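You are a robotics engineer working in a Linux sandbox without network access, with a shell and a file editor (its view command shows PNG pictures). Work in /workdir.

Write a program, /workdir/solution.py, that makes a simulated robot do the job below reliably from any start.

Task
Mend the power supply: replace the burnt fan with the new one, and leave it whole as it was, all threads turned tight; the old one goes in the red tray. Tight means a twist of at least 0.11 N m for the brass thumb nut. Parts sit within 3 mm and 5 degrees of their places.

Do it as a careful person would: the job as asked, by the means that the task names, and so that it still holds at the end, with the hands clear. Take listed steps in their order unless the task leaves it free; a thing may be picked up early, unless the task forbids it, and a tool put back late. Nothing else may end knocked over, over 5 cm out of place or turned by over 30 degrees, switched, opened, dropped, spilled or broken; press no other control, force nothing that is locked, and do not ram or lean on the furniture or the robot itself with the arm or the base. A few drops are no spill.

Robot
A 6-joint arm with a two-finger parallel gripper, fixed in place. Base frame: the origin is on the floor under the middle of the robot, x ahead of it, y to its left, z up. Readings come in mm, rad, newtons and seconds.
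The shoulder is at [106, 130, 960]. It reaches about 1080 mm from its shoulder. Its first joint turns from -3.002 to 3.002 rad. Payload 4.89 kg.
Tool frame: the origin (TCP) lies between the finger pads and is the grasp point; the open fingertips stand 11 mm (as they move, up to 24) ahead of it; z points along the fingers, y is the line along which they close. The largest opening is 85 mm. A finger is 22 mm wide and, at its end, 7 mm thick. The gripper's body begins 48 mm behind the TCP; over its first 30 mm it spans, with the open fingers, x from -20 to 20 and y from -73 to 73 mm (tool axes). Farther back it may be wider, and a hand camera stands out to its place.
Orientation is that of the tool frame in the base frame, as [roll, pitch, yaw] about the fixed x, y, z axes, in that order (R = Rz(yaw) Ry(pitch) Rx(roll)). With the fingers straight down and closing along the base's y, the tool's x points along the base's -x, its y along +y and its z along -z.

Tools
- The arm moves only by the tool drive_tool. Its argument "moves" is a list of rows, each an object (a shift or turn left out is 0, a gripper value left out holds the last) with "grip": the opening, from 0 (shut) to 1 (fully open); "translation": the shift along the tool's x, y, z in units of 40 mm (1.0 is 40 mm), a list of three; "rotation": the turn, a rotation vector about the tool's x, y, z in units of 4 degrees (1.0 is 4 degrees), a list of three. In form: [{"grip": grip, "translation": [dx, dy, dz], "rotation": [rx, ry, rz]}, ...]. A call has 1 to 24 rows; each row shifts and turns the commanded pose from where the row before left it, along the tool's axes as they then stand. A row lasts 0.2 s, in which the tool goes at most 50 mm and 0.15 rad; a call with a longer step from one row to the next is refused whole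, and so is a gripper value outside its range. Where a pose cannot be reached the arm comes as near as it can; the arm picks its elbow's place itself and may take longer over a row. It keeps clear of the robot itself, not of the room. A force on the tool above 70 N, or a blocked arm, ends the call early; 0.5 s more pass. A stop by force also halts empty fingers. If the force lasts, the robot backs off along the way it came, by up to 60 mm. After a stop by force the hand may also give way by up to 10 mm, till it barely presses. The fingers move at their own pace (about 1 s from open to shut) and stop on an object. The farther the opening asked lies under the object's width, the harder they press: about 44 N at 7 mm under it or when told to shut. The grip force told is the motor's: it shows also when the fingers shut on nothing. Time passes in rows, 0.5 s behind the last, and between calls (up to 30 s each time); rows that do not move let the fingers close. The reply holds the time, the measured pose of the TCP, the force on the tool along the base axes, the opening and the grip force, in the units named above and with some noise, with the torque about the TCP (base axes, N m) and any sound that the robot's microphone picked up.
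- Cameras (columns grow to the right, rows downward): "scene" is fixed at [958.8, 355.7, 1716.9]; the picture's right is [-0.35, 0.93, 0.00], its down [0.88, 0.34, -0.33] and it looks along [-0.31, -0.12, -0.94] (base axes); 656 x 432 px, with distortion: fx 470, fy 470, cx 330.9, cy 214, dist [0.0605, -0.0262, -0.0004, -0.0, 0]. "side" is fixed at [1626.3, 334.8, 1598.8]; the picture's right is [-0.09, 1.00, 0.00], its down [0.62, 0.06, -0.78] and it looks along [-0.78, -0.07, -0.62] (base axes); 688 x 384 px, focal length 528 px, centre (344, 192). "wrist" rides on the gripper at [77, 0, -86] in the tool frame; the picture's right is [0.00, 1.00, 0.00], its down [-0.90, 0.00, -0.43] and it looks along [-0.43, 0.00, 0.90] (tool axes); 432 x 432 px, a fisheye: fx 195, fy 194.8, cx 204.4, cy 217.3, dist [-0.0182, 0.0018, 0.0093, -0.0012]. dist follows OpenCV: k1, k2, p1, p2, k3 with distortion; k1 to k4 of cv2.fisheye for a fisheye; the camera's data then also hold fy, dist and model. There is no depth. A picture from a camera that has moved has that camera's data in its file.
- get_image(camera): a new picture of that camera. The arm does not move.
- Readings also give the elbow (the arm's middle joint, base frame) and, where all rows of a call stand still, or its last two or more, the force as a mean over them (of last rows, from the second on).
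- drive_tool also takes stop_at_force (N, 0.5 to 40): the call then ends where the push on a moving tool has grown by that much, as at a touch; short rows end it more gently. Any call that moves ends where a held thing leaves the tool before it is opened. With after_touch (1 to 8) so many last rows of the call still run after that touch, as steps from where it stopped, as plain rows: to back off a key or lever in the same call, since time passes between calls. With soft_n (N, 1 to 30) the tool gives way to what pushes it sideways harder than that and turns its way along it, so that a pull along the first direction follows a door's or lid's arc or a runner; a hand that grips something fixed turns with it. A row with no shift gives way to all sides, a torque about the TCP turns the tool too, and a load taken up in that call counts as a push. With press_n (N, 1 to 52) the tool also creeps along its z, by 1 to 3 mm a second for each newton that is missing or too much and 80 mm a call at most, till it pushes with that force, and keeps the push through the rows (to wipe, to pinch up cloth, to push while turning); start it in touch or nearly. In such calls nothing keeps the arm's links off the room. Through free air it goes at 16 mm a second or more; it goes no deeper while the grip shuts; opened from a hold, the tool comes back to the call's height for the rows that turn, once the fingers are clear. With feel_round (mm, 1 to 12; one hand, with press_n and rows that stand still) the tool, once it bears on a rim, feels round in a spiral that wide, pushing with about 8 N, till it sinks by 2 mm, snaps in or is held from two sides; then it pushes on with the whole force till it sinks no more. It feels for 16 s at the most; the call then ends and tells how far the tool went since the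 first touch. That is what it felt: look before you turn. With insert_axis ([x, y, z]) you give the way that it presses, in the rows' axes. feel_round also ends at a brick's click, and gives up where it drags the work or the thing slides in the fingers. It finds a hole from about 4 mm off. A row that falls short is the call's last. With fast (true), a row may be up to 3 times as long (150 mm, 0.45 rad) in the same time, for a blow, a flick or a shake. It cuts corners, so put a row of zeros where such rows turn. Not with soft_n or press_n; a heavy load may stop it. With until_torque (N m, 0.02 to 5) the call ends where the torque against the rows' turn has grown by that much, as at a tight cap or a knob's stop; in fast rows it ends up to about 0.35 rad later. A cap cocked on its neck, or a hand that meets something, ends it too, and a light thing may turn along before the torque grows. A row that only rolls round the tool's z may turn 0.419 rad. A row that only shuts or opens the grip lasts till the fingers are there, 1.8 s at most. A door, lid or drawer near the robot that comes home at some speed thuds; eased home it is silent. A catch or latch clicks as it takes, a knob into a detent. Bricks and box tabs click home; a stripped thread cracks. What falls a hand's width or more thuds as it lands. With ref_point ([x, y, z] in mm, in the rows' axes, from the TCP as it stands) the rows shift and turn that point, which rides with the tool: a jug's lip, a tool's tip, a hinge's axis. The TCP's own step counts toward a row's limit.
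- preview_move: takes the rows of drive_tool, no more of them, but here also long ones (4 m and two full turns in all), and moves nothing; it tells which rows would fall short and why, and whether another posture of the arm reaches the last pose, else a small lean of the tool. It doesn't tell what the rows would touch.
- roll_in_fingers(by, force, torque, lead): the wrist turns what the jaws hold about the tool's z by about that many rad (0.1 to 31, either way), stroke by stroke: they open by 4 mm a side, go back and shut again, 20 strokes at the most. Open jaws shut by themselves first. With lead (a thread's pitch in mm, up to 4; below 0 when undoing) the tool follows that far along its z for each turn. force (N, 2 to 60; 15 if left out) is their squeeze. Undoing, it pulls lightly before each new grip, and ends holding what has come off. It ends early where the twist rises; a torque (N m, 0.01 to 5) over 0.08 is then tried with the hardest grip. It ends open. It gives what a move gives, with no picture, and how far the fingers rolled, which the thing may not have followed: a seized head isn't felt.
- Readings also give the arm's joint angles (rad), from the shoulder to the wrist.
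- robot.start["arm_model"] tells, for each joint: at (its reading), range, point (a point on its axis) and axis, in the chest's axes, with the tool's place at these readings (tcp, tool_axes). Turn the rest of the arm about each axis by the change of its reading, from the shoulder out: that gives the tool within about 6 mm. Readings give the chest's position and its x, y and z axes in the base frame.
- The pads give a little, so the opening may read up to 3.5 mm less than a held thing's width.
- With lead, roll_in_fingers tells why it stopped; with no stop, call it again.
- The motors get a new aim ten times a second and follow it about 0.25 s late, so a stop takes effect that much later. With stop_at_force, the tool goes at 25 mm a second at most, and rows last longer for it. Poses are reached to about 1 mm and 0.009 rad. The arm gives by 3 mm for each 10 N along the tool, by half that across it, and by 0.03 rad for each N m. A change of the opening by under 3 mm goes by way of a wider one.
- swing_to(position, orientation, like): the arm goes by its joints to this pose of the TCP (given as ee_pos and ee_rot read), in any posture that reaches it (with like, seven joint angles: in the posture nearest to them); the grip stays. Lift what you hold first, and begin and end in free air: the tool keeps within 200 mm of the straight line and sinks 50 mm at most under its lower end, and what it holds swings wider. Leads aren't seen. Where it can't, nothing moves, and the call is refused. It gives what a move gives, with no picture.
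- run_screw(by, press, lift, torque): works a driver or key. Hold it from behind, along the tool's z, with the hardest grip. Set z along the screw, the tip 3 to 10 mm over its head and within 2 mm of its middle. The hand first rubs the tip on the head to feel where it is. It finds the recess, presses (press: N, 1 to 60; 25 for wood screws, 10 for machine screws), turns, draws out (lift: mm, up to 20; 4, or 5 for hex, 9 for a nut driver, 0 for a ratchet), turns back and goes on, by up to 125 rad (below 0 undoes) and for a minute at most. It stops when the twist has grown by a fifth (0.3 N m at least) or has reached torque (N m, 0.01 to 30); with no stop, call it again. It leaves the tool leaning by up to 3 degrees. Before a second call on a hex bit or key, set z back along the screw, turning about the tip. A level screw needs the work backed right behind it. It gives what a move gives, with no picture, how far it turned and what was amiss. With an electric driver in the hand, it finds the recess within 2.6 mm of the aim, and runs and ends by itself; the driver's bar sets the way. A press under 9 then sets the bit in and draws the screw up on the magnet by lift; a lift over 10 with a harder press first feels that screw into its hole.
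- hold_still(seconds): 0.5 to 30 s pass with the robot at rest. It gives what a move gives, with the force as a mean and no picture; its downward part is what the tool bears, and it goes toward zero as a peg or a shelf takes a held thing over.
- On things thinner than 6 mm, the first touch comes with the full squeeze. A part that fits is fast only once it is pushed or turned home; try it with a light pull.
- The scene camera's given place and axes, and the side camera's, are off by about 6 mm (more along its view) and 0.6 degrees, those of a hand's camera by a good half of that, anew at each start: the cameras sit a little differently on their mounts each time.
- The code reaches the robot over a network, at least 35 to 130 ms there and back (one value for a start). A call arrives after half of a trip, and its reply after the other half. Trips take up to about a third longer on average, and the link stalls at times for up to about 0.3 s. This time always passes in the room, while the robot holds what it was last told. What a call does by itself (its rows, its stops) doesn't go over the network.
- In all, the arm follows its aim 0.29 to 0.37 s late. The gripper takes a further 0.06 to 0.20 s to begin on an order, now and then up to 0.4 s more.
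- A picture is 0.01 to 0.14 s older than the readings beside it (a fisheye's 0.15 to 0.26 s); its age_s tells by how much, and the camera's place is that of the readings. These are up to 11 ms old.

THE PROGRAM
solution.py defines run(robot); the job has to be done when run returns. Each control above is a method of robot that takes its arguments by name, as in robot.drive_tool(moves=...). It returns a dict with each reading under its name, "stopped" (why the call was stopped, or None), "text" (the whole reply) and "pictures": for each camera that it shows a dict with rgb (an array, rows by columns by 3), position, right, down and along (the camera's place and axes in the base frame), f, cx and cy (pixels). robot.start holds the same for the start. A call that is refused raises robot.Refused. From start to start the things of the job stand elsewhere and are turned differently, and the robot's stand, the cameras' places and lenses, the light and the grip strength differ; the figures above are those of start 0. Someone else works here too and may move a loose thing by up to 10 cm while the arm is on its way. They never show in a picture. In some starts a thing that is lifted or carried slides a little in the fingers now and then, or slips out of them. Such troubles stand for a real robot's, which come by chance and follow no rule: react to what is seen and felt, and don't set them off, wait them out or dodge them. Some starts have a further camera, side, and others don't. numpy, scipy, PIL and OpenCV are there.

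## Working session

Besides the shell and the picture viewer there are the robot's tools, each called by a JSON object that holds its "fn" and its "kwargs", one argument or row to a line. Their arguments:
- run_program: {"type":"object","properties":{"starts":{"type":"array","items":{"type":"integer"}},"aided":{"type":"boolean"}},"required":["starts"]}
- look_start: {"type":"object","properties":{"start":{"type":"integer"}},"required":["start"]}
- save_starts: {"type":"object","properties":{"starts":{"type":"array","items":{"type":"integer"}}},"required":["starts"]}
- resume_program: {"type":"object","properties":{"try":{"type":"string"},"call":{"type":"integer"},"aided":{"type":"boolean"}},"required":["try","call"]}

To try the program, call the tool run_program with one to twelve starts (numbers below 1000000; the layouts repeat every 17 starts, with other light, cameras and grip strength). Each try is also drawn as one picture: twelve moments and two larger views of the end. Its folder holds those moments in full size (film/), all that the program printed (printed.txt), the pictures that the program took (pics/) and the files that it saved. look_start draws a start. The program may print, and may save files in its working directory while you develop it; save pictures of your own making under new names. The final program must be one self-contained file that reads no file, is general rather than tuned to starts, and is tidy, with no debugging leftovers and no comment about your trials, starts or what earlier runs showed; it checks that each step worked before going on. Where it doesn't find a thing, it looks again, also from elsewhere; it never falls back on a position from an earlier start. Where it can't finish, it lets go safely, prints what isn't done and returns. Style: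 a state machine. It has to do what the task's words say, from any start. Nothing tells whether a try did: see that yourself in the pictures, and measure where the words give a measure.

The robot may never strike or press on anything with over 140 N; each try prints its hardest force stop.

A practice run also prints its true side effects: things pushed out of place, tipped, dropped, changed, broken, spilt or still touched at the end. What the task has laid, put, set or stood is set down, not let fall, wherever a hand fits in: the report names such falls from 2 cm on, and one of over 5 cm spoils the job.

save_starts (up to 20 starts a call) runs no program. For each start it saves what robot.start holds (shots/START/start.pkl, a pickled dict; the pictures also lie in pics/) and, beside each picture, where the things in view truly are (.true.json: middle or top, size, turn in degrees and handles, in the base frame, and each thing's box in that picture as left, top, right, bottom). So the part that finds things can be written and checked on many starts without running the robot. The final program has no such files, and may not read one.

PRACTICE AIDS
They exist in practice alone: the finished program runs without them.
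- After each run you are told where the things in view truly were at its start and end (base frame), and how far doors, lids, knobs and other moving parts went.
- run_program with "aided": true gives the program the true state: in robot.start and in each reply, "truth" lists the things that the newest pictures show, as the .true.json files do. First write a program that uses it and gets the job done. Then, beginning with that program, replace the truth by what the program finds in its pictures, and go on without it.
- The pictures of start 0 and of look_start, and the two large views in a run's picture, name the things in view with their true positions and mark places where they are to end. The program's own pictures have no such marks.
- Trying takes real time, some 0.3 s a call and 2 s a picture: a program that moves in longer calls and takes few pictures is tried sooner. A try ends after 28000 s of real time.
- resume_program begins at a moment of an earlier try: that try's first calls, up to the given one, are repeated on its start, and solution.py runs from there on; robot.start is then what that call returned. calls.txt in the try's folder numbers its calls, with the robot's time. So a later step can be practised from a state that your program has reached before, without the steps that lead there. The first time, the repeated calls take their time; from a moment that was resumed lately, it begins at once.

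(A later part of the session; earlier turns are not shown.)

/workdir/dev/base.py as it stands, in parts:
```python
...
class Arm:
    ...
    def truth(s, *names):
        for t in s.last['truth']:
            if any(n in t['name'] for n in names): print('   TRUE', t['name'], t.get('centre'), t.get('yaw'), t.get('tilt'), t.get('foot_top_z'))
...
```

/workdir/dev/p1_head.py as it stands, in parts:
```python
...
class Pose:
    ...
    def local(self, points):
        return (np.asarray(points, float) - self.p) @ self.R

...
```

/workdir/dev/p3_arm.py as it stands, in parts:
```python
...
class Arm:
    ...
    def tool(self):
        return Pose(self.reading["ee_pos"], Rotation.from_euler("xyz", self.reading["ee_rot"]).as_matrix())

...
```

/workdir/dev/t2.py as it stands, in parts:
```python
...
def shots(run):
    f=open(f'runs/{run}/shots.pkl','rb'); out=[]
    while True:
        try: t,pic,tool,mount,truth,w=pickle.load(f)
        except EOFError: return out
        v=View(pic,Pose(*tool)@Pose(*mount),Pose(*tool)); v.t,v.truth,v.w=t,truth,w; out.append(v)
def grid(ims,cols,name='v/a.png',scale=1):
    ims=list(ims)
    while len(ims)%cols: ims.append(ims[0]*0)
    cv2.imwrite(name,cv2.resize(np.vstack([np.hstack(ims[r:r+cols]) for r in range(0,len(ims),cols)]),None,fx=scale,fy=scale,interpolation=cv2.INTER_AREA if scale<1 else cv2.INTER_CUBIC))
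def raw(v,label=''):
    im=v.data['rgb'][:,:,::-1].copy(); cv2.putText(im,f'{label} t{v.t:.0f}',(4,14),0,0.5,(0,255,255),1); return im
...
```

```bash
cd /workdir && for s in 3 9 5 6 7; do echo == $s; grep -vE "^  \." runs/013_start$s/log.txt | grep -B14 -m1 -E "SETBACK.*supply has been" | cut -c1-150; done
```

```text
== 3
STATE choose outer thumb nut 461.9
STATE park fan guard 461.9
  # shot 17 [('power', [592.0, 566.0, 791.0], -31.0, 0), ('new f', [404.0, 730.0, 760.0], 124.0, 0), ('blue ', [628.0, 545.0, 822.0], -31.0, 0), ('bra
    search LID_EDGE 110 [(0.76, [601.0, 560.0, 797.0])]
    search GUARD_FACE 11 [(0.77, [628.0, 545.0, 825.0])]
    fit GUARD_FACE [0, 1, 5] [627.57 544.65 825.37] -31.5 tilt 0.0 share 0.74 tool [ 0.24 -0.77 44.14]
  # shot 18 [('power', [592.0, 566.0, 791.0], -31.0, 0), ('new f', [404.0, 730.0, 760.0], 124.0, 0), ('blue ', [628.0, 545.0, 852.0], -31.0, 0), ('bra
    fit GUARD_FACE [0, 1, 2, 4, 5] [628.26 544.97 855.6 ] 148.3 tilt 0.3 share 0.78 tool [ 0.13  0.11 14.1 ]
  # shot 19 [('power', [592.0, 566.0, 791.0], -31.0, 0), ('new f', [404.0, 730.0, 760.0], 124.0, 0), ('blue ', [557.0, 588.0, 851.0], -31.0, 0), ('bra
    fit GUARD_FACE [0, 1, 2, 4, 5] [556.96 588.19 855.63] 148.6 tilt 0.3 share 0.68 tool [ 0.27  0.16 13.57]
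    search LID_EDGE 110 [(0.56, [505.0, 485.0, 797.0])]
  # shot 20 [('power', [592.0, 566.0, 791.0], -31.0, 0), ('new f', [404.0, 730.0, 760.0], 124.0, 0), ('blue ', [597.0, 563.0, 929.0], -31.0, 0), ('bra
    search LID_EDGE 32 [(0.73, [598.0, 560.0, 797.0])]
    fit LID_EDGE [0, 1, 5] [602.63 559.27 797.37] -31.4 tilt 0.0 share 0.68 tool [ -6.1    0.35 149.44]
SETBACK park fan guard 480.8 Setback('the supply has been moved') ['park', 'put_aside', 'carry_over_supply']
== 9
STATE choose outer thumb nut 495.9
STATE park fan guard 495.9
  # shot 21 [('power', [543.0, 512.0, 791.0], -31.0, 0), ('new f', [452.0, 759.0, 760.0], -32.0, 0), ('blue ', [579.0, 491.0, 822.0], -31.0, 0), ('bra
    search LID_EDGE 110 [(0.81, [555.0, 506.0, 798.0])]
    search GUARD_FACE 11 [(0.75, [579.0, 491.0, 826.0])]
    fit GUARD_FACE [0, 1, 5] [578.95 490.71 825.83] -31.1 tilt 0.0 share 0.73 tool [-0.77 -0.74 45.27]
  # shot 22 [('power', [543.0, 512.0, 791.0], -31.0, 0), ('new f', [452.0, 759.0, 760.0], -32.0, 0), ('blue ', [578.0, 492.0, 851.0], -31.0, 0), ('bra
    fit GUARD_FACE [0, 1, 2, 4, 5] [578.08 491.44 854.41] 148.9 tilt 1.1 share 0.74 tool [-0.33 -0.05 14.79]
  # shot 23 [('power', [543.0, 512.0, 791.0], -31.0, 0), ('new f', [452.0, 759.0, 760.0], -32.0, 0), ('blue ', [508.0, 532.0, 852.0], -31.0, 1), ('bra
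    fit GUARD_FACE [0, 1, 2, 4, 5] [508.26 531.63 856.11] 149.3 tilt 0.3 share 0.63 tool [-0.37 -0.01 14.59]
    search LID_EDGE 110 [(0.62, [444.0, 413.0, 798.0])]
  # shot 24 [('power', [543.0, 512.0, 791.0], -31.0, 0), ('new f', [452.0, 759.0, 760.0], -32.0, 0), ('blue ', [549.0, 509.0, 929.0], -31.0, 1), ('bra
    search LID_EDGE 32 [(0.78, [552.0, 509.0, 798.0])]
    fit LID_EDGE [0, 1, 5] [549.43 509.01 797.83] -31.1 tilt 0.0 share 0.77 tool [ -0.28   1.37 149.37]
SETBACK park fan guard 516.4 Setback('the supply has been moved') ['park', 'put_aside', 'carry_over_supply']
== 5
  # shot 47 [('power', [577.0, 544.0, 791.0], -50.0, 0), ('new f', [524.0, 698.0, 760.0], 86.0, 0), ('blue ', [550.0, 577.0, 802.0], -49.0, 0), ('bras
    search NEW_FAN_FACE 32 [(0.91, [523.0, 697.0, 770.0])]
    fit NEW_FAN_FACE [0, 1, 5] [523.93 697.51 770.  ] 86.4 tilt 0.0 share 0.86 tool [ -7.93   5.67 102.33]
  # shot 48 [('power', [577.0, 544.0, 791.0], -50.0, 0), ('new f', [524.0, 698.0, 760.0], 86.0, 0), ('blue ', [550.0, 577.0, 802.0], -49.0, 0), ('bras
    search NEW_FAN_FACE 5 [(0.91, [523.0, 698.0, 770.0])]
    fit NEW_FAN_FACE [0, 1, 5] [523.27 698.05 770.  ] 86.2 tilt 0.0 share 0.93 tool [-2.92  0.27 39.11]
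  # shot 49 [('power', [577.0, 544.0, 791.0], -50.0, 0), ('new f', [523.0, 697.0, 852.0], 86.0, 0), ('blue ', [550.0, 577.0, 802.0], -49.0, 0), ('bras
    fit NEW_FAN_FACE [0, 1, 2, 4, 5] [522.64 697.55 862.17] -93.7 tilt 0.1 share 1.0 tool [-0.1   0.46  5.73]
  # shot 50 [('power', [577.0, 544.0, 791.0], -50.0, 0), ('new f', [605.0, 512.0, 855.0], -49.0, 0), ('blue ', [550.0, 577.0, 802.0], -49.0, 0), ('bra
    fit NEW_FAN_FACE [0, 1, 2, 4, 5] [605.15 512.48 865.21] 130.9 tilt 0.3 share 0.98 tool [-0.01  0.43  5.59]
    search LID_EDGE 110 [(0.67, [546.0, 547.0, 798.0])]
  # shot 51 [('power', [577.0, 544.0, 791.0], -50.0, 0), ('new f', [581.0, 539.0, 931.0], -50.0, 0), ('blue ', [550.0, 577.0, 802.0], -49.0, 0), ('bra
    search LID_EDGE 32 [(0.77, [573.0, 550.0, 798.0])]
    fit LID_EDGE [0, 1, 5] [572.53 548.89 797.94] -49.9 tilt 0.0 share 0.71 tool [ 13.2    0.46 148.73]
SETBACK fit new fan 678.9 Setback('the supply has been moved') ['fit', 'carry_over_supply']
== 6
STATE choose outer thumb nut 475.8
STATE park fan guard 475.8
  # shot 17 [('power', [907.0, -87.0, 791.0], -128.0, 0), ('new f', [939.0, 168.0, 760.0], 42.0, 0), ('blue ', [881.0, -120.0, 822.0], -128.0, 0), ('b
    search LID_EDGE 110 [(0.82, [900.0, -99.0, 798.0])]
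    search GUARD_FACE 11 [(0.71, [881.0, -120.0, 826.0])]
    fit GUARD_FACE [0, 1, 5] [ 881.35 -120.13  826.05] -128.5 tilt 0.0 share 0.72 tool [-0.71 -0.25 45.55]
  # shot 18 [('power', [907.0, -87.0, 791.0], -128.0, 0), ('new f', [939.0, 168.0, 760.0], 42.0, 0), ('blue ', [881.0, -120.0, 852.0], -129.0, 0), ('b
    fit GUARD_FACE [0, 1, 2, 4, 5] [ 881.37 -120.3   855.81] 51.1 tilt 1.1 share 0.74 tool [-0.14  0.09 14.49]
  # shot 19 [('power', [907.0, -87.0, 791.0], -128.0, 0), ('new f', [939.0, 168.0, 760.0], 42.0, 0), ('blue ', [933.0, -53.0, 852.0], -129.0, 0), ('br
    fit GUARD_FACE [0, 1, 2, 4, 5] [932.96 -53.25 856.14] 51.1 tilt 0.5 share 0.5 tool [-0.22  0.08 14.26]
    search LID_EDGE 110 [(0.57, [912.0, -45.0, 798.0])]
  # shot 20 [('power', [907.0, -87.0, 791.0], -128.0, 0), ('new f', [939.0, 168.0, 760.0], 42.0, 0), ('blue ', [904.0, -94.0, 930.0], -128.0, 0), ('br
    search LID_EDGE 32 [(0.77, [900.0, -93.0, 798.0])]
    fit LID_EDGE [0, 1, 5] [903.74 -91.56 798.05] -128.5 tilt 0.0 share 0.7 tool [  1.89  -0.82 150.66]
SETBACK park fan guard 495.1 Setback('the supply has been moved') ['park', 'put_aside', 'carry_over_supply']
== 7
  # shot 34 [('power', [592.0, 570.0, 791.0], -55.0, 0), ('new f', [527.0, 734.0, 760.0], -108.0, 0), ('blue ', [569.0, 606.0, 802.0], -55.0, 0), ('br
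    search NEW_FAN_FACE 32 [(0.91, [527.0, 733.0, 770.0])]
    fit NEW_FAN_FACE [0, 1, 5] [527.38 733.74 770.  ] 71.7 tilt 0.0 share 0.89 tool [  0.41  -0.67 102.8 ]
  # shot 35 [('power', [592.0, 570.0, 791.0], -55.0, 0), ('new f', [527.0, 734.0, 760.0], -108.0, 0), ('blue ', [569.0, 606.0, 802.0], -55.0, 0), ('br
    search NEW_FAN_FACE 5 [(0.91, [527.0, 734.0, 770.0])]
    fit NEW_FAN_FACE [0, 1, 5] [527.34 734.59 770.  ] 71.5 tilt 0.0 share 0.95 tool [-0.85  0.2  38.9 ]
  # shot 36 [('power', [592.0, 570.0, 791.0], -55.0, 0), ('new f', [527.0, 733.0, 852.0], -108.0, 0), ('blue ', [569.0, 606.0, 802.0], -55.0, 0), ('br
    fit NEW_FAN_FACE [0, 1, 2, 4, 5] [526.46 733.92 862.5 ] -108.4 tilt 0.2 share 0.99 tool [0.75 0.23 6.49]
  # shot 37 [('power', [592.0, 570.0, 791.0], -55.0, 0), ('new f', [616.0, 536.0, 855.0], 125.0, 0), ('blue ', [569.0, 606.0, 802.0], -55.0, 0), ('bra
    fit NEW_FAN_FACE [0, 1, 2, 4, 5] [616.37 535.98 864.95] 124.7 tilt 0.5 share 0.99 tool [0.84 0.2  6.35]
    search LID_EDGE 110 [(0.72, [558.0, 578.0, 799.0])]
  # shot 38 [('power', [592.0, 570.0, 791.0], -55.0, 0), ('new f', [596.0, 566.0, 933.0], 125.0, 0), ('blue ', [569.0, 606.0, 802.0], -55.0, 0), ('bra
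    search LID_EDGE 32 [(0.77, [588.0, 575.0, 799.0])]
    fit LID_EDGE [0, 1, 5] [589.03 574.66 798.56] -55.2 tilt 0.0 share 0.61 tool [ 13.45  -0.87 151.31]
SETBACK fit new fan 599.8 Setback('the supply has been moved') ['fit', 'carry_over_supply']
```

```bash
cd /workdir && cat > dev/t20.py <<'E'
exec(open('dev/t2.py').read())
ims=[]
for run,ks in (('013_start3',[17,19,20]),('013_start5',[50,51]),('013_start14',[39,40,60]),('013_start6',[49]),('013_start7',[37,38]),('013_start9',[23])):
    S=shots(run)
    for k in ks: ims.append(raw(S[k],f'{run[4:]} #{k}'))
grid(ims,4)
E
python3 dev/t20.py
```

```text
(no output)
```

View /workdir/v/a.png

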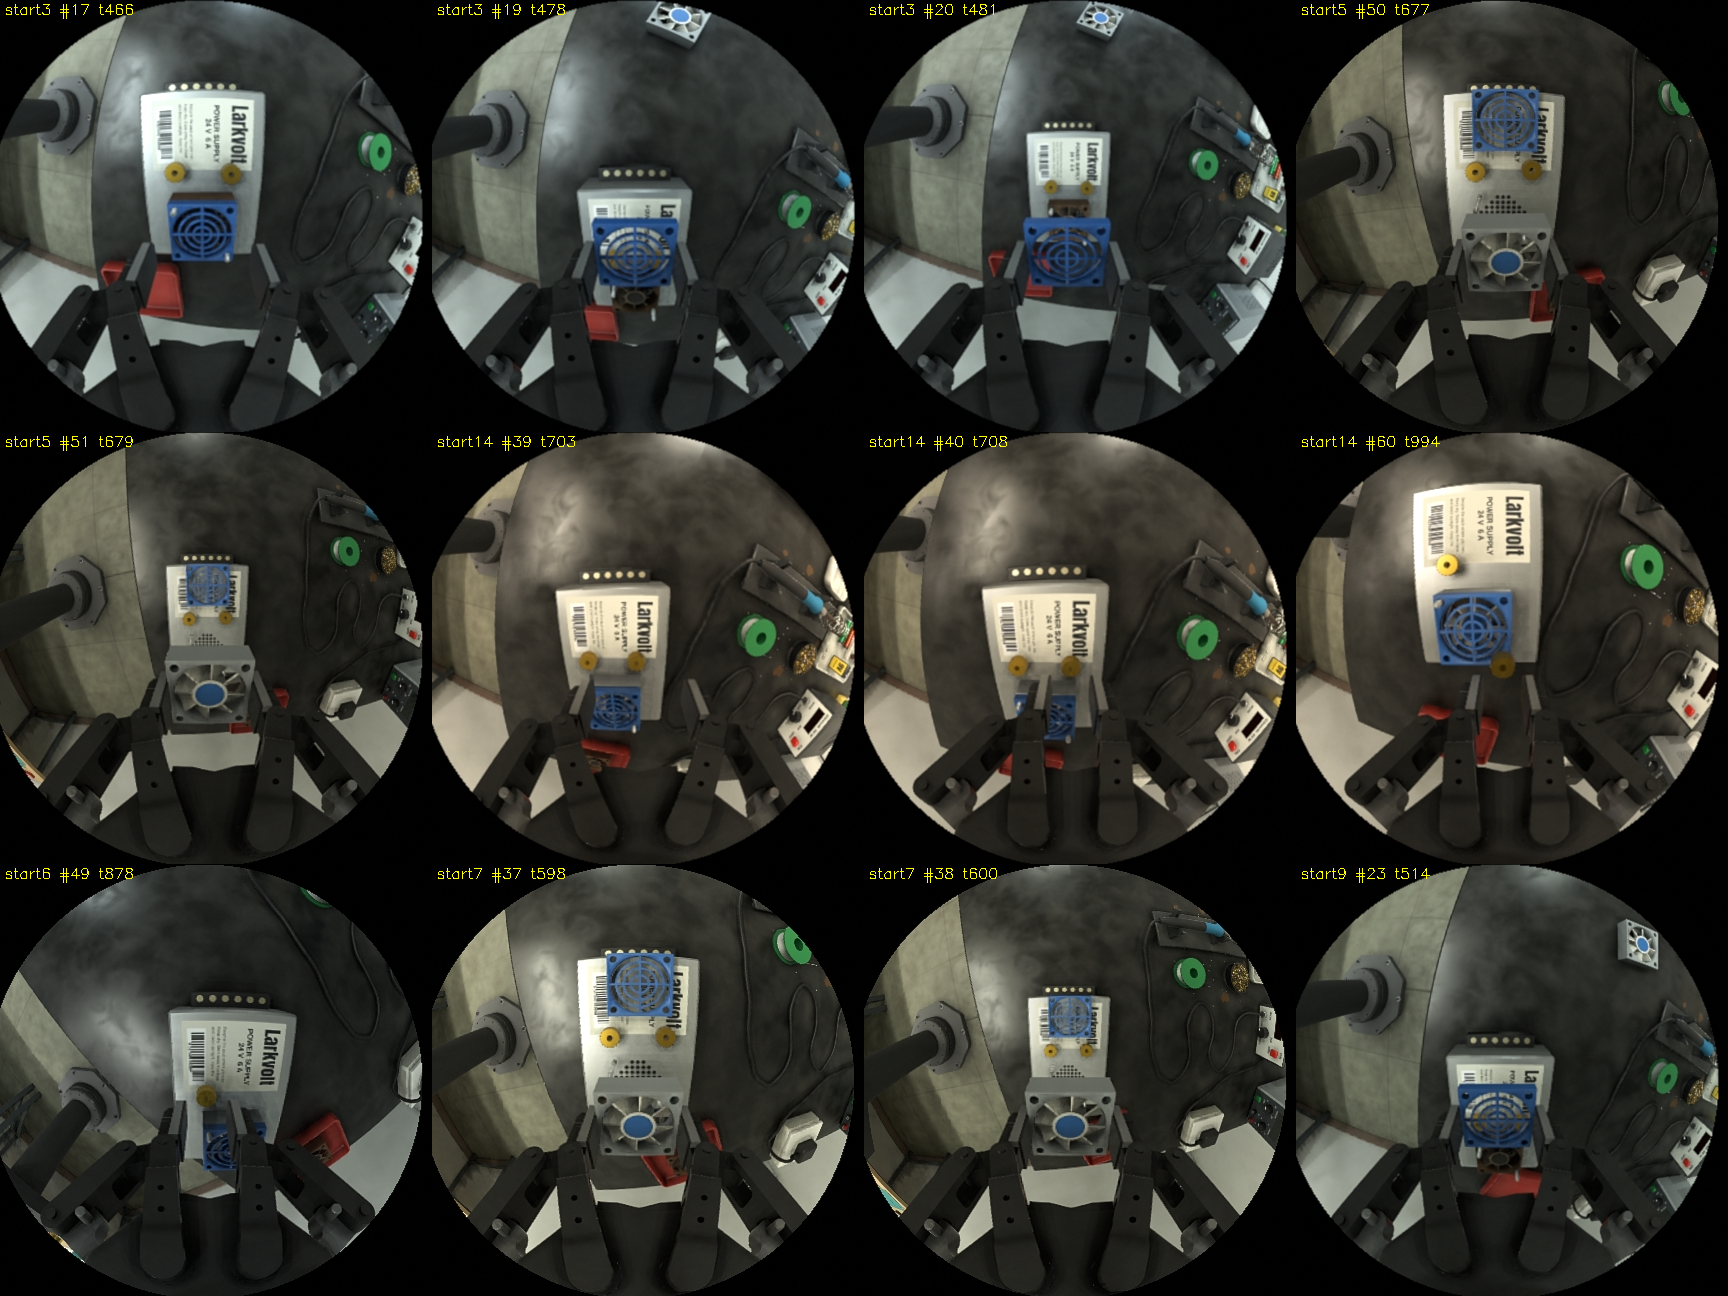

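```bash
cd /workdir && grep -B22 -m1 -A3 "SETBACK" runs/013_start7/log.txt | sed -E "s/\('(blue |burnt|brass)'[^)]*\),? ?//g" | cut -c1-230; echo; grep -vE "^  \." runs/013_start15/log.txt | sed -E "s/\('(new f|burnt|brass)'[^)]*\),? ?//g" | head -32 | cut -c1-200
```

```text
    fit NEW_FAN_FACE [0, 1, 5] [526.85 734.39 770.  ] 72.1 tilt 0.0 share 0.82 tool [-11.26   1.63 100.58]
  . 524.6 drive 1 {} [522.1, 724.3, 870.6] [-3.14, -0.002, -2.143] F [-0.8, -0.6, 0.2] Tz -0.04 w 61.8 0.1 j7 -0.152  
  . 525.7 drive 2 {} [526.9, 733.6, 871.4] [3.138, 0.002, -1.882] F [-0.4, -0.1, -1.2] Tz 0.0 w 61.8 0.0 j7 -0.412  
  . 528.9 drive 13 {'stop_at_force': 8.0} [527.5, 733.6, 809.0] [3.138, 0.002, -1.885] F [0.5, -0.1, 0.1] Tz 0.0 w 61.8 0.1 j7 -0.41  
  . 529.7 drive 1 {} [527.6, 733.5, 809.0] [3.138, 0.002, -1.885] F [-0.1, -0.1, 0.6] Tz 0.02 w 61.8 0.1 j7 -0.41  
  # shot 28 [('power', [592.0, 570.0, 791.0], -55.0, 0), ('new f', [527.0, 734.0, 760.0], -108.0, 0), ]
    search NEW_FAN_FACE 5 [(0.92, [527.0, 734.0, 770.0])]
    fit NEW_FAN_FACE [0, 1, 5] [527.2  734.97 770.  ] 71.9 tilt 0.0 share 0.98 tool [-1.19  0.69 39.01]
  . 531.9 drive 7 {'stop_at_force': 8.0} [526.7, 736.3, 780.2] [-3.14, -0.005, -1.885] F [0.5, 0.6, 0.1] Tz 0.04 w 61.8 0.0 j7 -0.405  
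  . 532.8 drive 1 {} [526.9, 734.7, 774.3] [-3.138, 0.005, -1.885] F [-0.1, 0.3, -0.6] Tz -0.01 w 61.8 0.1 j7 -0.407  
  . 533.6 drive 1 {} [527.7, 734.7, 775.9] [-3.14, -0.005, -1.885] F [0.2, 0.1, 0.0] Tz 0.0 w 61.8 0.0 j7 -0.407  
  . 535.4 drive 1 {} [527.7, 734.8, 776.1] [-3.14, -0.005, -1.885] F [-0.8, -0.3, 0.2] Tz -0.02 w 50.0 39.1 j7 -0.407  
  . 539.8 drive 19 {'stop_at_force': 8.0} [528.2, 734.2, 870.6] [-3.14, -0.005, -1.885] F [0.5, 0.2, -1.1] Tz 0.01 w 50.0 39.9 j7 -0.407  
  . 540.6 drive 1 {} [528.3, 734.3, 870.5] [-3.14, -0.005, -1.885] F [-0.3, -0.3, -1.6] Tz 0.02 w 50.0 39.8 j7 -0.407  
  # shot 29 [('power', [592.0, 570.0, 791.0], -55.0, 0), ('new f', [528.0, 733.0, 855.0], -108.0, 0), ]
    fit NEW_FAN_FACE [0, 1, 2, 4, 5] [527.99 734.03 865.17] -108.1 tilt 0.1 share 0.96 tool [0.32 0.22 5.33]
  . 545.1 drive 18 {} [615.5, 535.6, 871.0] [3.136, -0.001, 2.178] F [-1.0, -0.5, 0.4] Tz -0.01 w 50.0 39.3 j7 1.555  
  . 545.9 drive 1 {} [615.3, 535.8, 871.0] [3.137, -0.002, 2.18] F [-0.1, 0.3, 1.3] Tz -0.03 w 50.0 39.8 j7 1.555  
  # shot 30 [('power', [592.0, 570.0, 791.0], -55.0, 0), ('new f', [615.0, 537.0, 844.0], 125.0, 2), ]
    fit NEW_FAN_FACE [0, 1, 2, 4, 5] [616.58 535.   868.7 ] 126.3 tilt 0.9 share 0.23 tool [-1.39  0.58  2.3 ]
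    search LID_EDGE 110 [(0.75, [594.0, 569.0, 799.0])]
  . 547.2 drive 2 {'stop_at_force': 8.0} [615.9, 535.3, 871.0] [3.138, -0.004, 2.178] F [-0.6, -0.2, 1.5] Tz 0.03 w 50.0 39.9 j7 1.553 stopped in row 2: the force on the tool changed by as much as was asked 
SETBACK fit new fan 547.2 Setback('something was in the way') ['fit', 'put_over_studs', 'approach']
STATE recover new fan 547.2
  . 548.0 drive 1 {} [615.9, 535.3, 871.0] [3.138, -0.004, 2.178] F [-0.1, 0.0, 1.0] Tz 0.01 w 50.0 39.4 j7 1.553  
  # shot 31 [('power', [592.0, 570.0, 791.0], -55.0, 0), ('new f', [615.0, 537.0, 844.0], 125.0, 2), ]

STATE survey None 0.0
    search LID_EDGE 700 [(0.93, [568.0, 600.0, 798.0]), (0.7, [766.0, 1002.0, 798.0]), (0.7, [889.0, 606.0, 798.0])]
    search NEW_FAN_SHAPE 700 [(0.85, [419.0, 795.0, 770.0]), (0.66, [823.0, 1037.0, 770.0]), (0.64, [625.0, 813.0, 770.0])]
    search TRAY_RIM 700 [(0.91, [706.0, 492.0, 772.0]), (0.42, [328.0, 1260.0, 772.0]), (0.32, [415.0, 1215.0, 772.0])]
  # shot 0 [('power', [572.0, 597.0, 791.0], -6.0, 0), ('blue ', [614.0, 593.0, 822.0], -6.0, 0), ]
    search LID_EDGE 170 [(0.85, [586.0, 594.0, 798.0]), (0.51, [691.0, 474.0, 798.0]), (0.48, [400.0, 525.0, 798.0])]
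  # shot 1 [('power', [572.0, 597.0, 791.0], -6.0, 0), ('blue ', [614.0, 593.0, 822.0], -6.0, 0), ]
    search LID_EDGE 32 [(0.9, [586.0, 594.0, 798.0])]
    fit LID_EDGE [0, 1, 2, 5] [586.42 595.91 795.42] 173.8 tilt 0.0 share 0.7 tool [ -0.87   1.47 152.58]
    search GUARD_FACE 8 [(0.16, [544.0, 595.0, 823.0])]
    search GUARD_FACE 8 [(0.42, [620.0, 591.0, 823.0])]
STATE calibrate None 11.3
  # shot 2 [('power', [572.0, 597.0, 791.0], -6.0, 0), ('blue ', [614.0, 593.0, 822.0], -6.0, 0), ]
    search GUARD_FACE 14 [(0.17, [617.0, 603.0, 823.0])]
    fit GUARD_FACE [0, 1, 2, 5] [615.51 604.5  820.35] 19.0 tilt 0.0 share 0.2 tool [-12.49  -2.04  62.67]
  # shot 3 [('power', [572.0, 597.0, 791.0], -6.0, 0), ('blue ', [614.0, 593.0, 822.0], -6.0, 0), ]
    search GUARD_FACE 14 [(0.19, [611.0, 603.0, 823.0])]
    fit GUARD_FACE [0, 1, 2, 5] [608.91 607.15 819.25] 27.5 tilt 0.0 share 0.24 tool [-17.76 -24.03  70.07]
  # shot 4 [('power', [572.0, 597.0, 791.0], -6.0, 0), ('blue ', [614.0, 593.0, 822.0], -6.0, 0), ]
    search GUARD_FACE 14 [(0.19, [618.0, 604.0, 823.0])]
    fit GUARD_FACE [0, 1, 2, 5] [617.66 604.7  822.97] -4.8 tilt 0.0 share 0.24 tool [-6.58 35.52 58.02]
  # shot 5 [('power', [572.0, 597.0, 791.0], -6.0, 0), ('blue ', [614.0, 593.0, 822.0], -6.0, 0), ]
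    search GUARD_FACE 14 [(0.19, [617.0, 590.0, 823.0])]
    fit GUARD_FACE [0, 1, 2, 5] [614.87 588.82 825.9 ] 3.0 tilt 0.0 share 0.21 tool [ 4.76  0.83 56.42]
  # shot 6 [('power', [572.0, 597.0, 791.0], -6.0, 0), ('blue ', [614.0, 593.0, 822.0], -6.0, 0), ]
    search GUARD_FACE 14 [(0.18, [619.0, 588.0, 823.0])]
    fit GUARD_FACE [0, 1, 2, 5] [613.28 594.66 832.18] -18.4 tilt 0.0 share 0.26 tool [  6.21 -26.69  49.31]
  # shot 7 [('power', [572.0, 597.0, 791.0], -6.0, 0), ('blue ', [614.0, 593.0, 822.0], -6.0, 0), ]
    search GUARD_FACE 14 [(0.2, [615.0, 589.0, 823.0])]
    fit GUARD_FACE [0, 1, 2, 5] [609.74 590.94 833.99] -6.3 tilt 0.0 share 0.72 tool [ 9.2  13.29 48.87]
  # shot 8 [('power', [572.0, 597.0, 791.0], -6.0, 0), ('blue ', [614.0, 593.0, 822.0], -6.0, 0), ]
    search LID_EDGE 32 [(0.73, [577.0, 593.0, 795.0])]
```

```bash
cd /workdir && grep -E "^STATE|roll_|feel_round|shot" runs/013_start8/log.txt | sed -E "s/\('(blue |burnt|new f)'[^)]*\),? ?//g" | sed -n '/STATE fit outer/,$p' | cut -c1-330 | head -70
```

```text
STATE fit outer thumb nut 664.3
  # shot 38 [('power', [705.0, 427.0, 791.0], -54.0, 0), ('brass', [687.0, 417.0, 804.0], 125.0, 0), ('brass', [722.0, 441.0, 804.0], 125.0, 0), ]
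  # shot 39 [('power', [705.0, 427.0, 791.0], -54.0, 0), ('brass', [687.0, 417.0, 804.0], 125.0, 0), ('brass', [722.0, 441.0, 804.0], 125.0, 0), ]
  # shot 40 [('power', [705.0, 427.0, 791.0], -54.0, 0), ('brass', [687.0, 417.0, 804.0], 125.0, 0), ('brass', [722.0, 441.0, 804.0], 125.0, 0), ]
  # shot 41 [('power', [705.0, 427.0, 791.0], -54.0, 0), ('brass', [687.0, 417.0, 804.0], 125.0, 0), ('brass', [722.0, 442.0, 849.0], 125.0, 0), ]
  # shot 42 [('power', [705.0, 427.0, 791.0], -54.0, 0), ('brass', [687.0, 417.0, 804.0], 125.0, 0), ('brass', [757.0, 385.0, 849.0], 124.0, 0), ]
  . 717.2 drive 24 {'press_n': 8, 'feel_round': 3} [758.6, 385.8, 855.9] [-3.141, -0.012, 2.18] F [-0.9, 0.8, 0.2] Tz -0.02 w 15.3 43.7 j7 1.295 stopped in row 24: it sank and bears again, or is held from two sides the tool went since the first touch: [0.8, -1.2, 0.0]
STATE tighten outer thumb nut 717.2
  . 779.2 roll_ 0 {'by': 31.0, 'lead': 0.7, 'torque': 0.16} [757.5, 386.2, 853.0] [-3.14, -0.018, 0.784] F [0.0, 0.0, -0.4] Tz 0.0 w 24.0 0.1 j7 2.693  fingers rolled: 17.104 | strokes: 6
  . 841.2 roll_ 0 {'by': 31.0, 'lead': 0.7, 'torque': 0.16} [757.7, 385.4, 850.3] [3.14, -0.009, 0.78] F [-0.5, 0.1, -0.1] Tz 0.0 w 23.1 0.1 j7 2.697  fingers rolled: 15.708 | strokes: 6
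  . 907.6 roll_ 0 {'by': 31.0, 'lead': 0.7, 'torque': 0.16} [755.9, 382.2, 850.1] [-3.135, 0.0, 0.997] F [0.3, 0.0, -0.4] Tz -0.01 w 23.2 0.0 j7 2.477  fingers rolled: 4.433 | strokes: 8
  . 931.8 roll_ 0 {'by': 31.0, 'lead': 0.7, 'torque': 0.16} [756.5, 380.9, 849.9] [3.131, -0.005, -3.086] F [0.4, 0.5, 0.7] Tz -0.01 w 24.5 0.1 j7 0.271 the twist at the wrist rose to the torque asked for fingers rolled: 0.803 | strokes: 2
  # shot 43 [('power', [704.0, 423.0, 791.0], -58.0, 0), ('brass', [687.0, 415.0, 805.0], 124.0, 1), ('brass', [754.0, 381.0, 832.0], -41.0, 0), ]
STATE choose outer thumb nut 951.5
STATE fit inner thumb nut 951.5
  # shot 44 [('power', [704.0, 423.0, 791.0], -58.0, 0), ('brass', [687.0, 415.0, 805.0], 124.0, 1), ('brass', [754.0, 381.0, 832.0], -41.0, 0), ]
  # shot 45 [('power', [704.0, 423.0, 791.0], -58.0, 0), ('brass', [687.0, 415.0, 805.0], 124.0, 1), ('brass', [754.0, 381.0, 832.0], -41.0, 0), ]
  # shot 46 [('power', [704.0, 423.0, 791.0], -58.0, 0), ('brass', [687.0, 415.0, 805.0], 124.0, 1), ('brass', [754.0, 381.0, 832.0], -41.0, 0), ]
  # shot 47 [('power', [704.0, 423.0, 791.0], -58.0, 0), ('brass', [687.0, 415.0, 851.0], 123.0, 1), ('brass', [754.0, 381.0, 832.0], -41.0, 0), ]
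  # shot 48 [('power', [704.0, 423.0, 791.0], -58.0, 0), ('brass', [699.0, 396.0, 850.0], 123.0, 1), ('brass', [754.0, 381.0, 832.0], -41.0, 0), ]
STATE tighten inner thumb nut 979.2
  . 1042.5 roll_ 0 {'by': 31.0, 'lead': 0.7, 'torque': 0.16} [698.2, 393.6, 857.5] [3.136, 0.0, 0.894] F [-1.6, -0.5, 0.0] Tz -0.02 w 23.2 0.2 j7 2.621  fingers rolled: 16.93 | strokes: 6
  . 1104.4 roll_ 0 {'by': 31.0, 'lead': 0.7, 'torque': 0.16} [698.0, 392.8, 857.5] [-3.136, 0.007, 0.894] F [0.3, 1.4, -0.5] Tz 0.01 w 24.5 0.2 j7 2.62  fingers rolled: 15.708 | strokes: 6
  . 1149.9 roll_ 0 {'by': 31.0, 'lead': 0.7, 'torque': 0.16} [698.3, 393.8, 857.5] [3.138, -0.002, -2.518] F [0.1, -0.3, -0.3] Tz -0.02 w 23.6 0.1 j7 -0.251 the twist at the wrist rose to the torque asked for fingers rolled: 6.301 | strokes: 5
  # shot 49 [('power', [703.0, 423.0, 791.0], -58.0, 0), ('brass', [698.0, 394.0, 832.0], 28.0, 0), ('brass', [753.0, 381.0, 832.0], -41.0, 0), ]
STATE unscrew inner thumb nut 1163.3
  # shot 50 [('power', [703.0, 423.0, 791.0], -58.0, 0), ('brass', [698.0, 394.0, 832.0], 28.0, 0), ('brass', [753.0, 381.0, 832.0], -41.0, 0), ]
  . 1194.2 roll_ 0 {'by': -3.0, 'lead': -0.7, 'force': 45} [698.3, 393.0, 853.5] [-3.14, 0.004, -1.166] F [0.0, 0.8, 0.4] Tz -0.02 w 24.4 0.0 j7 -1.604  fingers rolled: -3.002 | strokes: 3
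  . 1269.3 roll_ 0 {'by': -31.0, 'lead': -0.7} [698.5, 393.6, 856.6] [3.131, 0.005, -0.114] F [-0.5, 0.4, -0.6] Tz 0.02 w 23.0 0.1 j7 -2.653  fingers rolled: -16.755 | strokes: 6
  . 1345.2 roll_ 0 {'by': -31.0, 'lead': -0.7} [697.6, 393.8, 857.9] [3.133, -0.008, -0.112] F [-0.7, -0.2, 0.2] Tz 0.02 w 23.0 0.1 j7 -2.651  fingers rolled: -15.708 | strokes: 6
  . 1362.7 roll_ 0 {'by': -31.0, 'lead': -0.7} [698.1, 393.5, 862.3] [3.135, -0.008, -0.112] F [-0.4, 0.0, 0.8] Tz -0.04 w 15.0 43.8 j7 -2.653 it has come off its thread and is still held fingers rolled: -3.142 | strokes: 2
  # shot 51 [('power', [703.0, 423.0, 791.0], -58.0, 0), ('brass', [698.0, 393.0, 848.0], 65.0, 0), ('brass', [753.0, 380.0, 832.0], -41.0, 0), ]
STATE park inner thumb nut 1364.7
  # shot 52 [('power', [703.0, 423.0, 791.0], -58.0, 0), ('brass', [683.0, 413.0, 848.0], -166.0, 1), ('brass', [753.0, 380.0, 832.0], -41.0, 0), ]
  # shot 53 [('power', [703.0, 423.0, 791.0], -58.0, 0), ('brass', [685.0, 413.0, 804.0], -167.0, 0), ('brass', [753.0, 380.0, 832.0], -41.0, 0), ]
STATE choose inner thumb nut 1384.7
STATE fit inner thumb nut 1384.7
  # shot 54 [('power', [703.0, 423.0, 791.0], -58.0, 0), ('brass', [685.0, 413.0, 804.0], -167.0, 0), ('brass', [753.0, 380.0, 832.0], -41.0, 0), ]
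  # shot 55 [('power', [703.0, 423.0, 791.0], -58.0, 0), ('brass', [685.0, 413.0, 804.0], -167.0, 0), ('brass', [753.0, 380.0, 832.0], -41.0, 0), ]
  # shot 56 [('power', [703.0, 423.0, 791.0], -58.0, 0), ('brass', [685.0, 413.0, 804.0], -167.0, 0), ('brass', [753.0, 380.0, 832.0], -41.0, 0), ]
  # shot 57 [('power', [703.0, 423.0, 791.0], -58.0, 0), ('brass', [685.0, 412.0, 849.0], -167.0, 1), ('brass', [753.0, 380.0, 832.0], -41.0, 0), ]
  # shot 58 [('power', [703.0, 423.0, 791.0], -58.0, 0), ('brass', [698.0, 397.0, 850.0], -166.0, 1), ('brass', [753.0, 380.0, 832.0], -41.0, 0), ]
STATE tighten inner thumb nut 1428.1
  . 1490.5 roll_ 0 {'by': 31.0, 'lead': 0.7, 'torque': 0.16} [698.2, 393.3, 854.2] [-3.136, -0.007, 0.894] F [-0.2, 1.0, 0.4] Tz -0.02 w 23.3 0.0 j7 2.618  fingers rolled: 16.93 | strokes: 6
  . 1552.5 roll_ 0 {'by': 31.0, 'lead': 0.7, 'torque': 0.16} [696.1, 392.5, 852.7] [3.135, 0.002, 0.899] F [-0.8, -0.5, -0.3] Tz 0.02 w 23.3 0.0 j7 2.618  fingers rolled: 15.708 | strokes: 6
  . 1588.5 roll_ 0 {'by': 31.0, 'lead': 0.7, 'torque': 0.16} [697.0, 393.2, 852.3] [-3.138, 0.016, 2.653] F [-0.5, -0.3, 0.0] Tz -0.01 w 23.7 0.1 j7 0.866 the twist at the wrist rose to the torque asked for fingers rolled: 5.306 | strokes: 4
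  # shot 59 [('power', [703.0, 422.0, 791.0], -59.0, 0), ('brass', [697.0, 393.0, 832.0], 157.0, 0), ('brass', [752.0, 379.0, 832.0], -41.0, 0), ]
STATE choose inner thumb nut 1598.7
STATE inspect inner thumb nut 1598.7
  # shot 60 [('power', [703.0, 422.0, 791.0], -59.0, 0), ('brass', [697.0, 393.0, 832.0], 157.0, 0), ('brass', [752.0, 379.0, 832.0], -41.0, 0), ]
  # shot 61 [('power', [703.0, 422.0, 791.0], -59.0, 0), ('brass', [697.0, 393.0, 832.0], 157.0, 0), ('brass', [752.0, 379.0, 832.0], -41.0, 0), ]
```

```bash
cd /workdir && sed -n '/# shot 48/,/STATE unscrew/p' runs/013_start8/log.txt | sed -E "s/\('(blue |burnt|new f)'[^)]*\),? ?//g" | cut -c1-250; echo; grep -c feel_round runs/013_start*/log.txt | tr '\n' ' '; grep -h "feel_round" runs/013_start*/log.txt | cut -c1-260
```

```text
  # shot 48 [('power', [704.0, 423.0, 791.0], -58.0, 0), ('brass', [699.0, 396.0, 850.0], 123.0, 1), ('brass', [754.0, 381.0, 832.0], -41.0, 0), ]
    fit NUT_FACE [2] [699.11 396.   855.23] 121.3 tilt 0.0 share 0.69 tool [-0.   -0.   13.67]
    search LID_EDGE 110 [(0.78, [708.0, 418.0, 798.0])]
  . 975.1 drive 2 {'stop_at_force': 8.0} [698.8, 394.7, 861.8] [3.141, 0.0, 2.126] F [0.4, -0.8, 0.7] Tz -0.01 w 15.0 43.5 j7 1.391  
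  . 976.0 drive 1 {} [698.7, 394.7, 861.9] [3.142, 0.0, 2.117] F [-0.2, -0.4, -0.1] Tz -0.01 w 15.0 44.0 j7 1.398  
  . 979.2 drive 16 {'stop_at_force': 3.0} [698.7, 393.4, 856.8] [-3.14, 0.008, 2.117] F [0.9, -3.0, 1.5] Tz -0.01 w 15.0 43.5 j7 1.401 stopped in row 13: the force on the tool changed by as much as was asked 
STATE tighten inner thumb nut 979.2
  . 1042.5 roll_ 0 {'by': 31.0, 'lead': 0.7, 'torque': 0.16} [698.2, 393.6, 857.5] [3.136, 0.0, 0.894] F [-1.6, -0.5, 0.0] Tz -0.02 w 23.2 0.2 j7 2.621  fingers rolled: 16.93 | strokes: 6
  . 1104.4 roll_ 0 {'by': 31.0, 'lead': 0.7, 'torque': 0.16} [698.0, 392.8, 857.5] [-3.136, 0.007, 0.894] F [0.3, 1.4, -0.5] Tz 0.01 w 24.5 0.2 j7 2.62  fingers rolled: 15.708 | strokes: 6
  . 1149.9 roll_ 0 {'by': 31.0, 'lead': 0.7, 'torque': 0.16} [698.3, 393.8, 857.5] [3.138, -0.002, -2.518] F [0.1, -0.3, -0.3] Tz -0.02 w 23.6 0.1 j7 -0.251 the twist at the wrist rose to the torque asked for fingers rolled: 6.301 | strokes: 5
  . 1151.4 drive 1 {} [698.3, 393.8, 857.5] [3.138, -0.002, -2.518] F [-0.8, 0.3, -0.3] Tz -0.01 w 15.4 44.1 j7 -0.251  
  . 1152.3 drive 1 {} [698.3, 393.8, 857.5] [3.138, -0.002, -2.55] F [-0.5, -0.1, -1.1] Tz 0.12 w 15.4 43.7 j7 -0.22  
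  . 1153.2 drive 1 {} [698.2, 393.8, 857.5] [3.138, -0.002, -2.594] F [0.6, -0.5, 0.1] Tz 0.12 w 15.4 43.5 j7 -0.176  
  . 1154.1 drive 1 {} [698.2, 393.8, 857.5] [3.138, 0.0, -2.627] F [0.6, -1.1, -0.4] Tz 0.18 w 15.4 44.1 j7 -0.143  
  . 1155.1 drive 1 {} [698.3, 393.7, 857.5] [3.138, 0.0, -2.67] F [0.0, 0.6, 0.5] Tz 0.17 w 15.4 44.1 j7 -0.099  
  . 1156.4 drive 1 {} [698.3, 393.7, 857.5] [3.138, 0.0, -2.672] F [0.2, -0.3, 0.2] Tz -0.01 w 27.1 0.0 j7 -0.098  
  . 1157.7 drive 3 {'stop_at_force': 8.0} [696.9, 393.6, 869.2] [3.138, 0.0, -2.672] F [0.7, 0.3, 0.4] Tz 0.01 w 27.1 0.1 j7 -0.096  
  . 1159.2 drive 1 {} [697.0, 393.6, 869.2] [3.138, 0.0, -2.672] F [-0.6, 0.6, -1.1] Tz 0.02 w 62.0 0.1 j7 -0.098  
  . 1162.3 drive 12 {} [727.6, 387.7, 869.5] [3.141, -0.002, 2.114] F [0.2, -0.1, 0.1] Tz 0.0 w 62.0 0.0 j7 1.379  
  . 1163.3 drive 1 {} [727.6, 387.7, 869.7] [3.14, -0.002, 2.115] F [-0.9, 0.3, 0.6] Tz 0.0 w 62.0 0.1 j7 1.377  
  # shot 49 [('power', [703.0, 423.0, 791.0], -58.0, 0), ('brass', [698.0, 394.0, 832.0], 28.0, 0), ('brass', [753.0, 381.0, 832.0], -41.0, 0), ]
    search LID_EDGE 110 [(0.77, [711.0, 412.0, 798.0])]
    search GUARD_FACE 11 [(0.62, [725.0, 388.0, 826.0])]
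    fit GUARD_FACE [0, 1, 5] [725.55 388.16 825.59] -58.6 tilt 0.0 share 0.66 tool [ 1.36 -1.59 44.11]
    fit NUT_FACE [2] [753.04 381.5  838.92] -58.6 tilt 0.0 share 0.34 tool [-18.54  18.5   30.77]
    fit NUT_FACE [2] [698.06 394.82 840.05] -58.6 tilt 0.0 share 0.45 tool [ 21.32 -21.63  29.66]
STATE unscrew inner thumb nut 1163.3

runs/013_start1/log.txt:0 runs/013_start14/log.txt:2 runs/013_start15/log.txt:0 runs/013_start16/log.txt:0 runs/013_start2/log.txt:0 runs/013_start3/log.txt:0 runs/013_start4/log.txt:0 runs/013_start5/log.txt:1 runs/013_start6/log.txt:0 runs/013_start7/log.txt:0 runs/013_start8/log.txt:2 runs/013_start9/log.txt:0   . 689.7 drive 24 {'press_n': 8, 'feel_round': 3} [678.8, 492.5, 840.9] [-3.134, 0.006, 2.656] F [-0.5, 0.7, 0.1] Tz 0.02 w 49.9 49.9 j7 0.99 stopped in row 17: it sank and bears again, or is held from two sides the tool went since the first touch: [-0.8, -0.
  . 796.4 drive 24 {'press_n': 8, 'feel_round': 3} [705.0, 498.3, 856.8] [3.131, 0.005, 2.653] F [1.4, 0.5, 0.6] Tz -0.02 w 15.3 51.7 j7 0.981 stopped in row 24: it sank and bears again, or is held from two sides the tool went since the first touch: [-1.4, -2.
  . 808.5 drive 24 {'press_n': 8, 'feel_round': 3} [603.4, 510.1, 840.6] [3.129, 0.0, 2.271] F [0.3, -0.4, -0.2] Tz 0.0 w 49.8 41.8 j7 1.443 stopped in row 24: it sank and bears again, or is held from two sides the tool went since the first touch: [-2.1, -1.4,
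  . 655.8 drive 24 {'press_n': 8, 'feel_round': 3} [730.3, 392.3, 839.7] [-3.136, 0.0, 2.18] F [-3.5, 2.7, 8.1] Tz -0.02 w 50.2 43.3 j7 1.318  the tool went since the first touch: [-1.9, -3.3, -0.1]
  . 717.2 drive 24 {'press_n': 8, 'feel_round': 3} [758.6, 385.8, 855.9] [-3.141, -0.012, 2.18] F [-0.9, 0.8, 0.2] Tz -0.02 w 15.3 43.7 j7 1.295 stopped in row 24: it sank and bears again, or is held from two sides the tool went since the first touch: [0.8, -1
```

```bash
cd /workdir && cat > dev/t21.py <<'E'
exec(open('dev/t2.py').read())
import glob,sys
for d in sorted(glob.glob('runs/013_start*'),key=lambda s:int(s.split('start')[1])):
    S=shots(d[5:]); out=[]
    for k,v in enumerate(S):
        if 12<v.w<18 or 47<v.w<52:
            c=[(np.linalg.norm(v.tool.local(t['centre'])[:2]),t) for t in v.truth if 'centre' in t and any(n in t['name'] for n in('fan','thumb')) and -5<v.tool.local(t['centre'])[2]<36]
            if c:
                dd,t=min(c,key=lambda a:a[0])
                l=v.tool.local(t['centre'])
                if dd<8: out.append(f"{t['name'][:3]}{k}:{l[2]:.0f}/{t['tilt']}")
    print(d[9:],' '.join(out))
print(S[0].truth[0].keys(), [t['name'] for t in S[0].truth])
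E
python3 dev/t21.py
```

```text
start1 bra10:21/1 bra11:21/1 bra14:23/0 bra15:23/0
start2 bra10:21/2 bra11:22/1 bra14:19/1 bra15:20/0
start3 bra10:21/0 bra11:21/0 bra14:23/1 bra15:20/0 blu18:18/0 blu19:18/0 blu20:18/0 blu21:18/0 blu22:18/0 blu23:18/0 blu24:18/0 blu25:18/0 blu26:17/0 blu27:17/0 blu28:18/0 blu29:18/0 blu30:18/0 blu31:17/0 blu32:18/0 blu33:18/0 blu34:17/0 blu35:17/0
start4 bra10:22/1 bra11:22/1 bra14:22/0 bra15:22/0 blu18:17/0 blu19:17/0 bur23:16/0 bur24:16/1 new29:16/0 new30:16/0 blu35:19/1 blu36:19/0 bra41:19/0 bra42:20/0 bra47:21/0 bra48:21/1
start5 bra12:22/1 bra13:22/1 bra16:22/1 bra17:21/1 bra28:20/0 bra29:19/0 blu38:18/0 blu39:18/0 bur43:15/0 bur44:16/0 new49:16/0 new50:16/0 new51:16/0 new52:16/0 new53:16/0 new59:17/0 new60:17/0 blu65:18/0 blu66:18/1 bra78:19/0 bra79:19/0 bra90:19/1 bra91:19/1
start6 bra10:21/1 bra11:21/1 bra14:20/1 bra15:20/1 blu18:18/0 blu19:18/0 blu20:19/0 blu21:19/0 blu22:18/0 bur26:16/0 bur27:16/6 new32:16/0 new33:16/0 blu38:18/0 blu39:18/0 bra44:21/0 bra45:21/0
start7 bra10:23/1 bra11:22/1 bra14:22/1 bra15:21/0 blu18:19/0 blu19:19/0 bur23:16/0 bur24:16/0 new29:16/0 new30:27/2 new31:27/2 new32:27/2 new36:17/0 new37:16/0 new38:17/0 new39:17/0 new40:22/2 new44:16/0 new45:16/0 new46:16/0 new47:16/0 new48:25/3 new56:17/0 new57:17/1 new58:21/0 new59:21/0
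start8 bra10:21/1 bra11:22/0 bra14:22/1 bra15:23/0 blu18:18/0 blu19:19/0 bur23:16/0 bur24:16/0 new29:16/0 new30:16/1 blu35:18/0 blu36:18/0 bra41:20/0 bra42:20/0 bra47:19/1 bra48:19/1 bra51:22/0 bra52:22/1 bra57:20/1 bra58:21/1
start9 bra12:21/1 bra13:21/1 bra18:21/0 bra19:22/1 blu22:18/0 blu23:19/1 blu24:18/1 blu25:18/1 blu26:19/0 blu27:18/1 blu28:18/1 blu29:19/1 blu30:18/1 blu31:18/1 blu32:19/0 blu33:18/1 blu34:18/1 blu35:19/1 blu36:19/0 blu37:19/0 blu38:18/1 blu39:19/0
start14 bra10:22/2 bra11:21/1 bra14:21/1 bra15:21/1 blu18:19/0 blu19:19/0 bur23:16/0 bur24:16/1 new29:15/0 new30:15/0 blu35:19/0 blu36:19/1 bra53:20/0 bra54:21/0
start15 
start16 bra10:21/0 bra11:21/0 bra14:21/0 bra15:22/1 blu18:18/0 blu19:19/0 bur23:16/0 bur24:16/9 new29:16/0 new30:16/0 blu35:18/0 blu36:18/0 bra41:21/1 bra42:21/1 bra47:21/0 bra48:21/0
dict_keys(['name', 'centre', 'size', 'yaw', 'tilt', 'foot_top_z']) ['power supply module', 'new fan', 'blue fan guard', 'brass thumb nut', 'brass thumb nut', 'burnt fan', 'red tray', 'red tray', 'iron cord', 'solder reel', 'soldering iron', 'soldering station plug', 'soldering station cord', 'iron stand', 'brass wool tip cleaner', 'station power switch']
```

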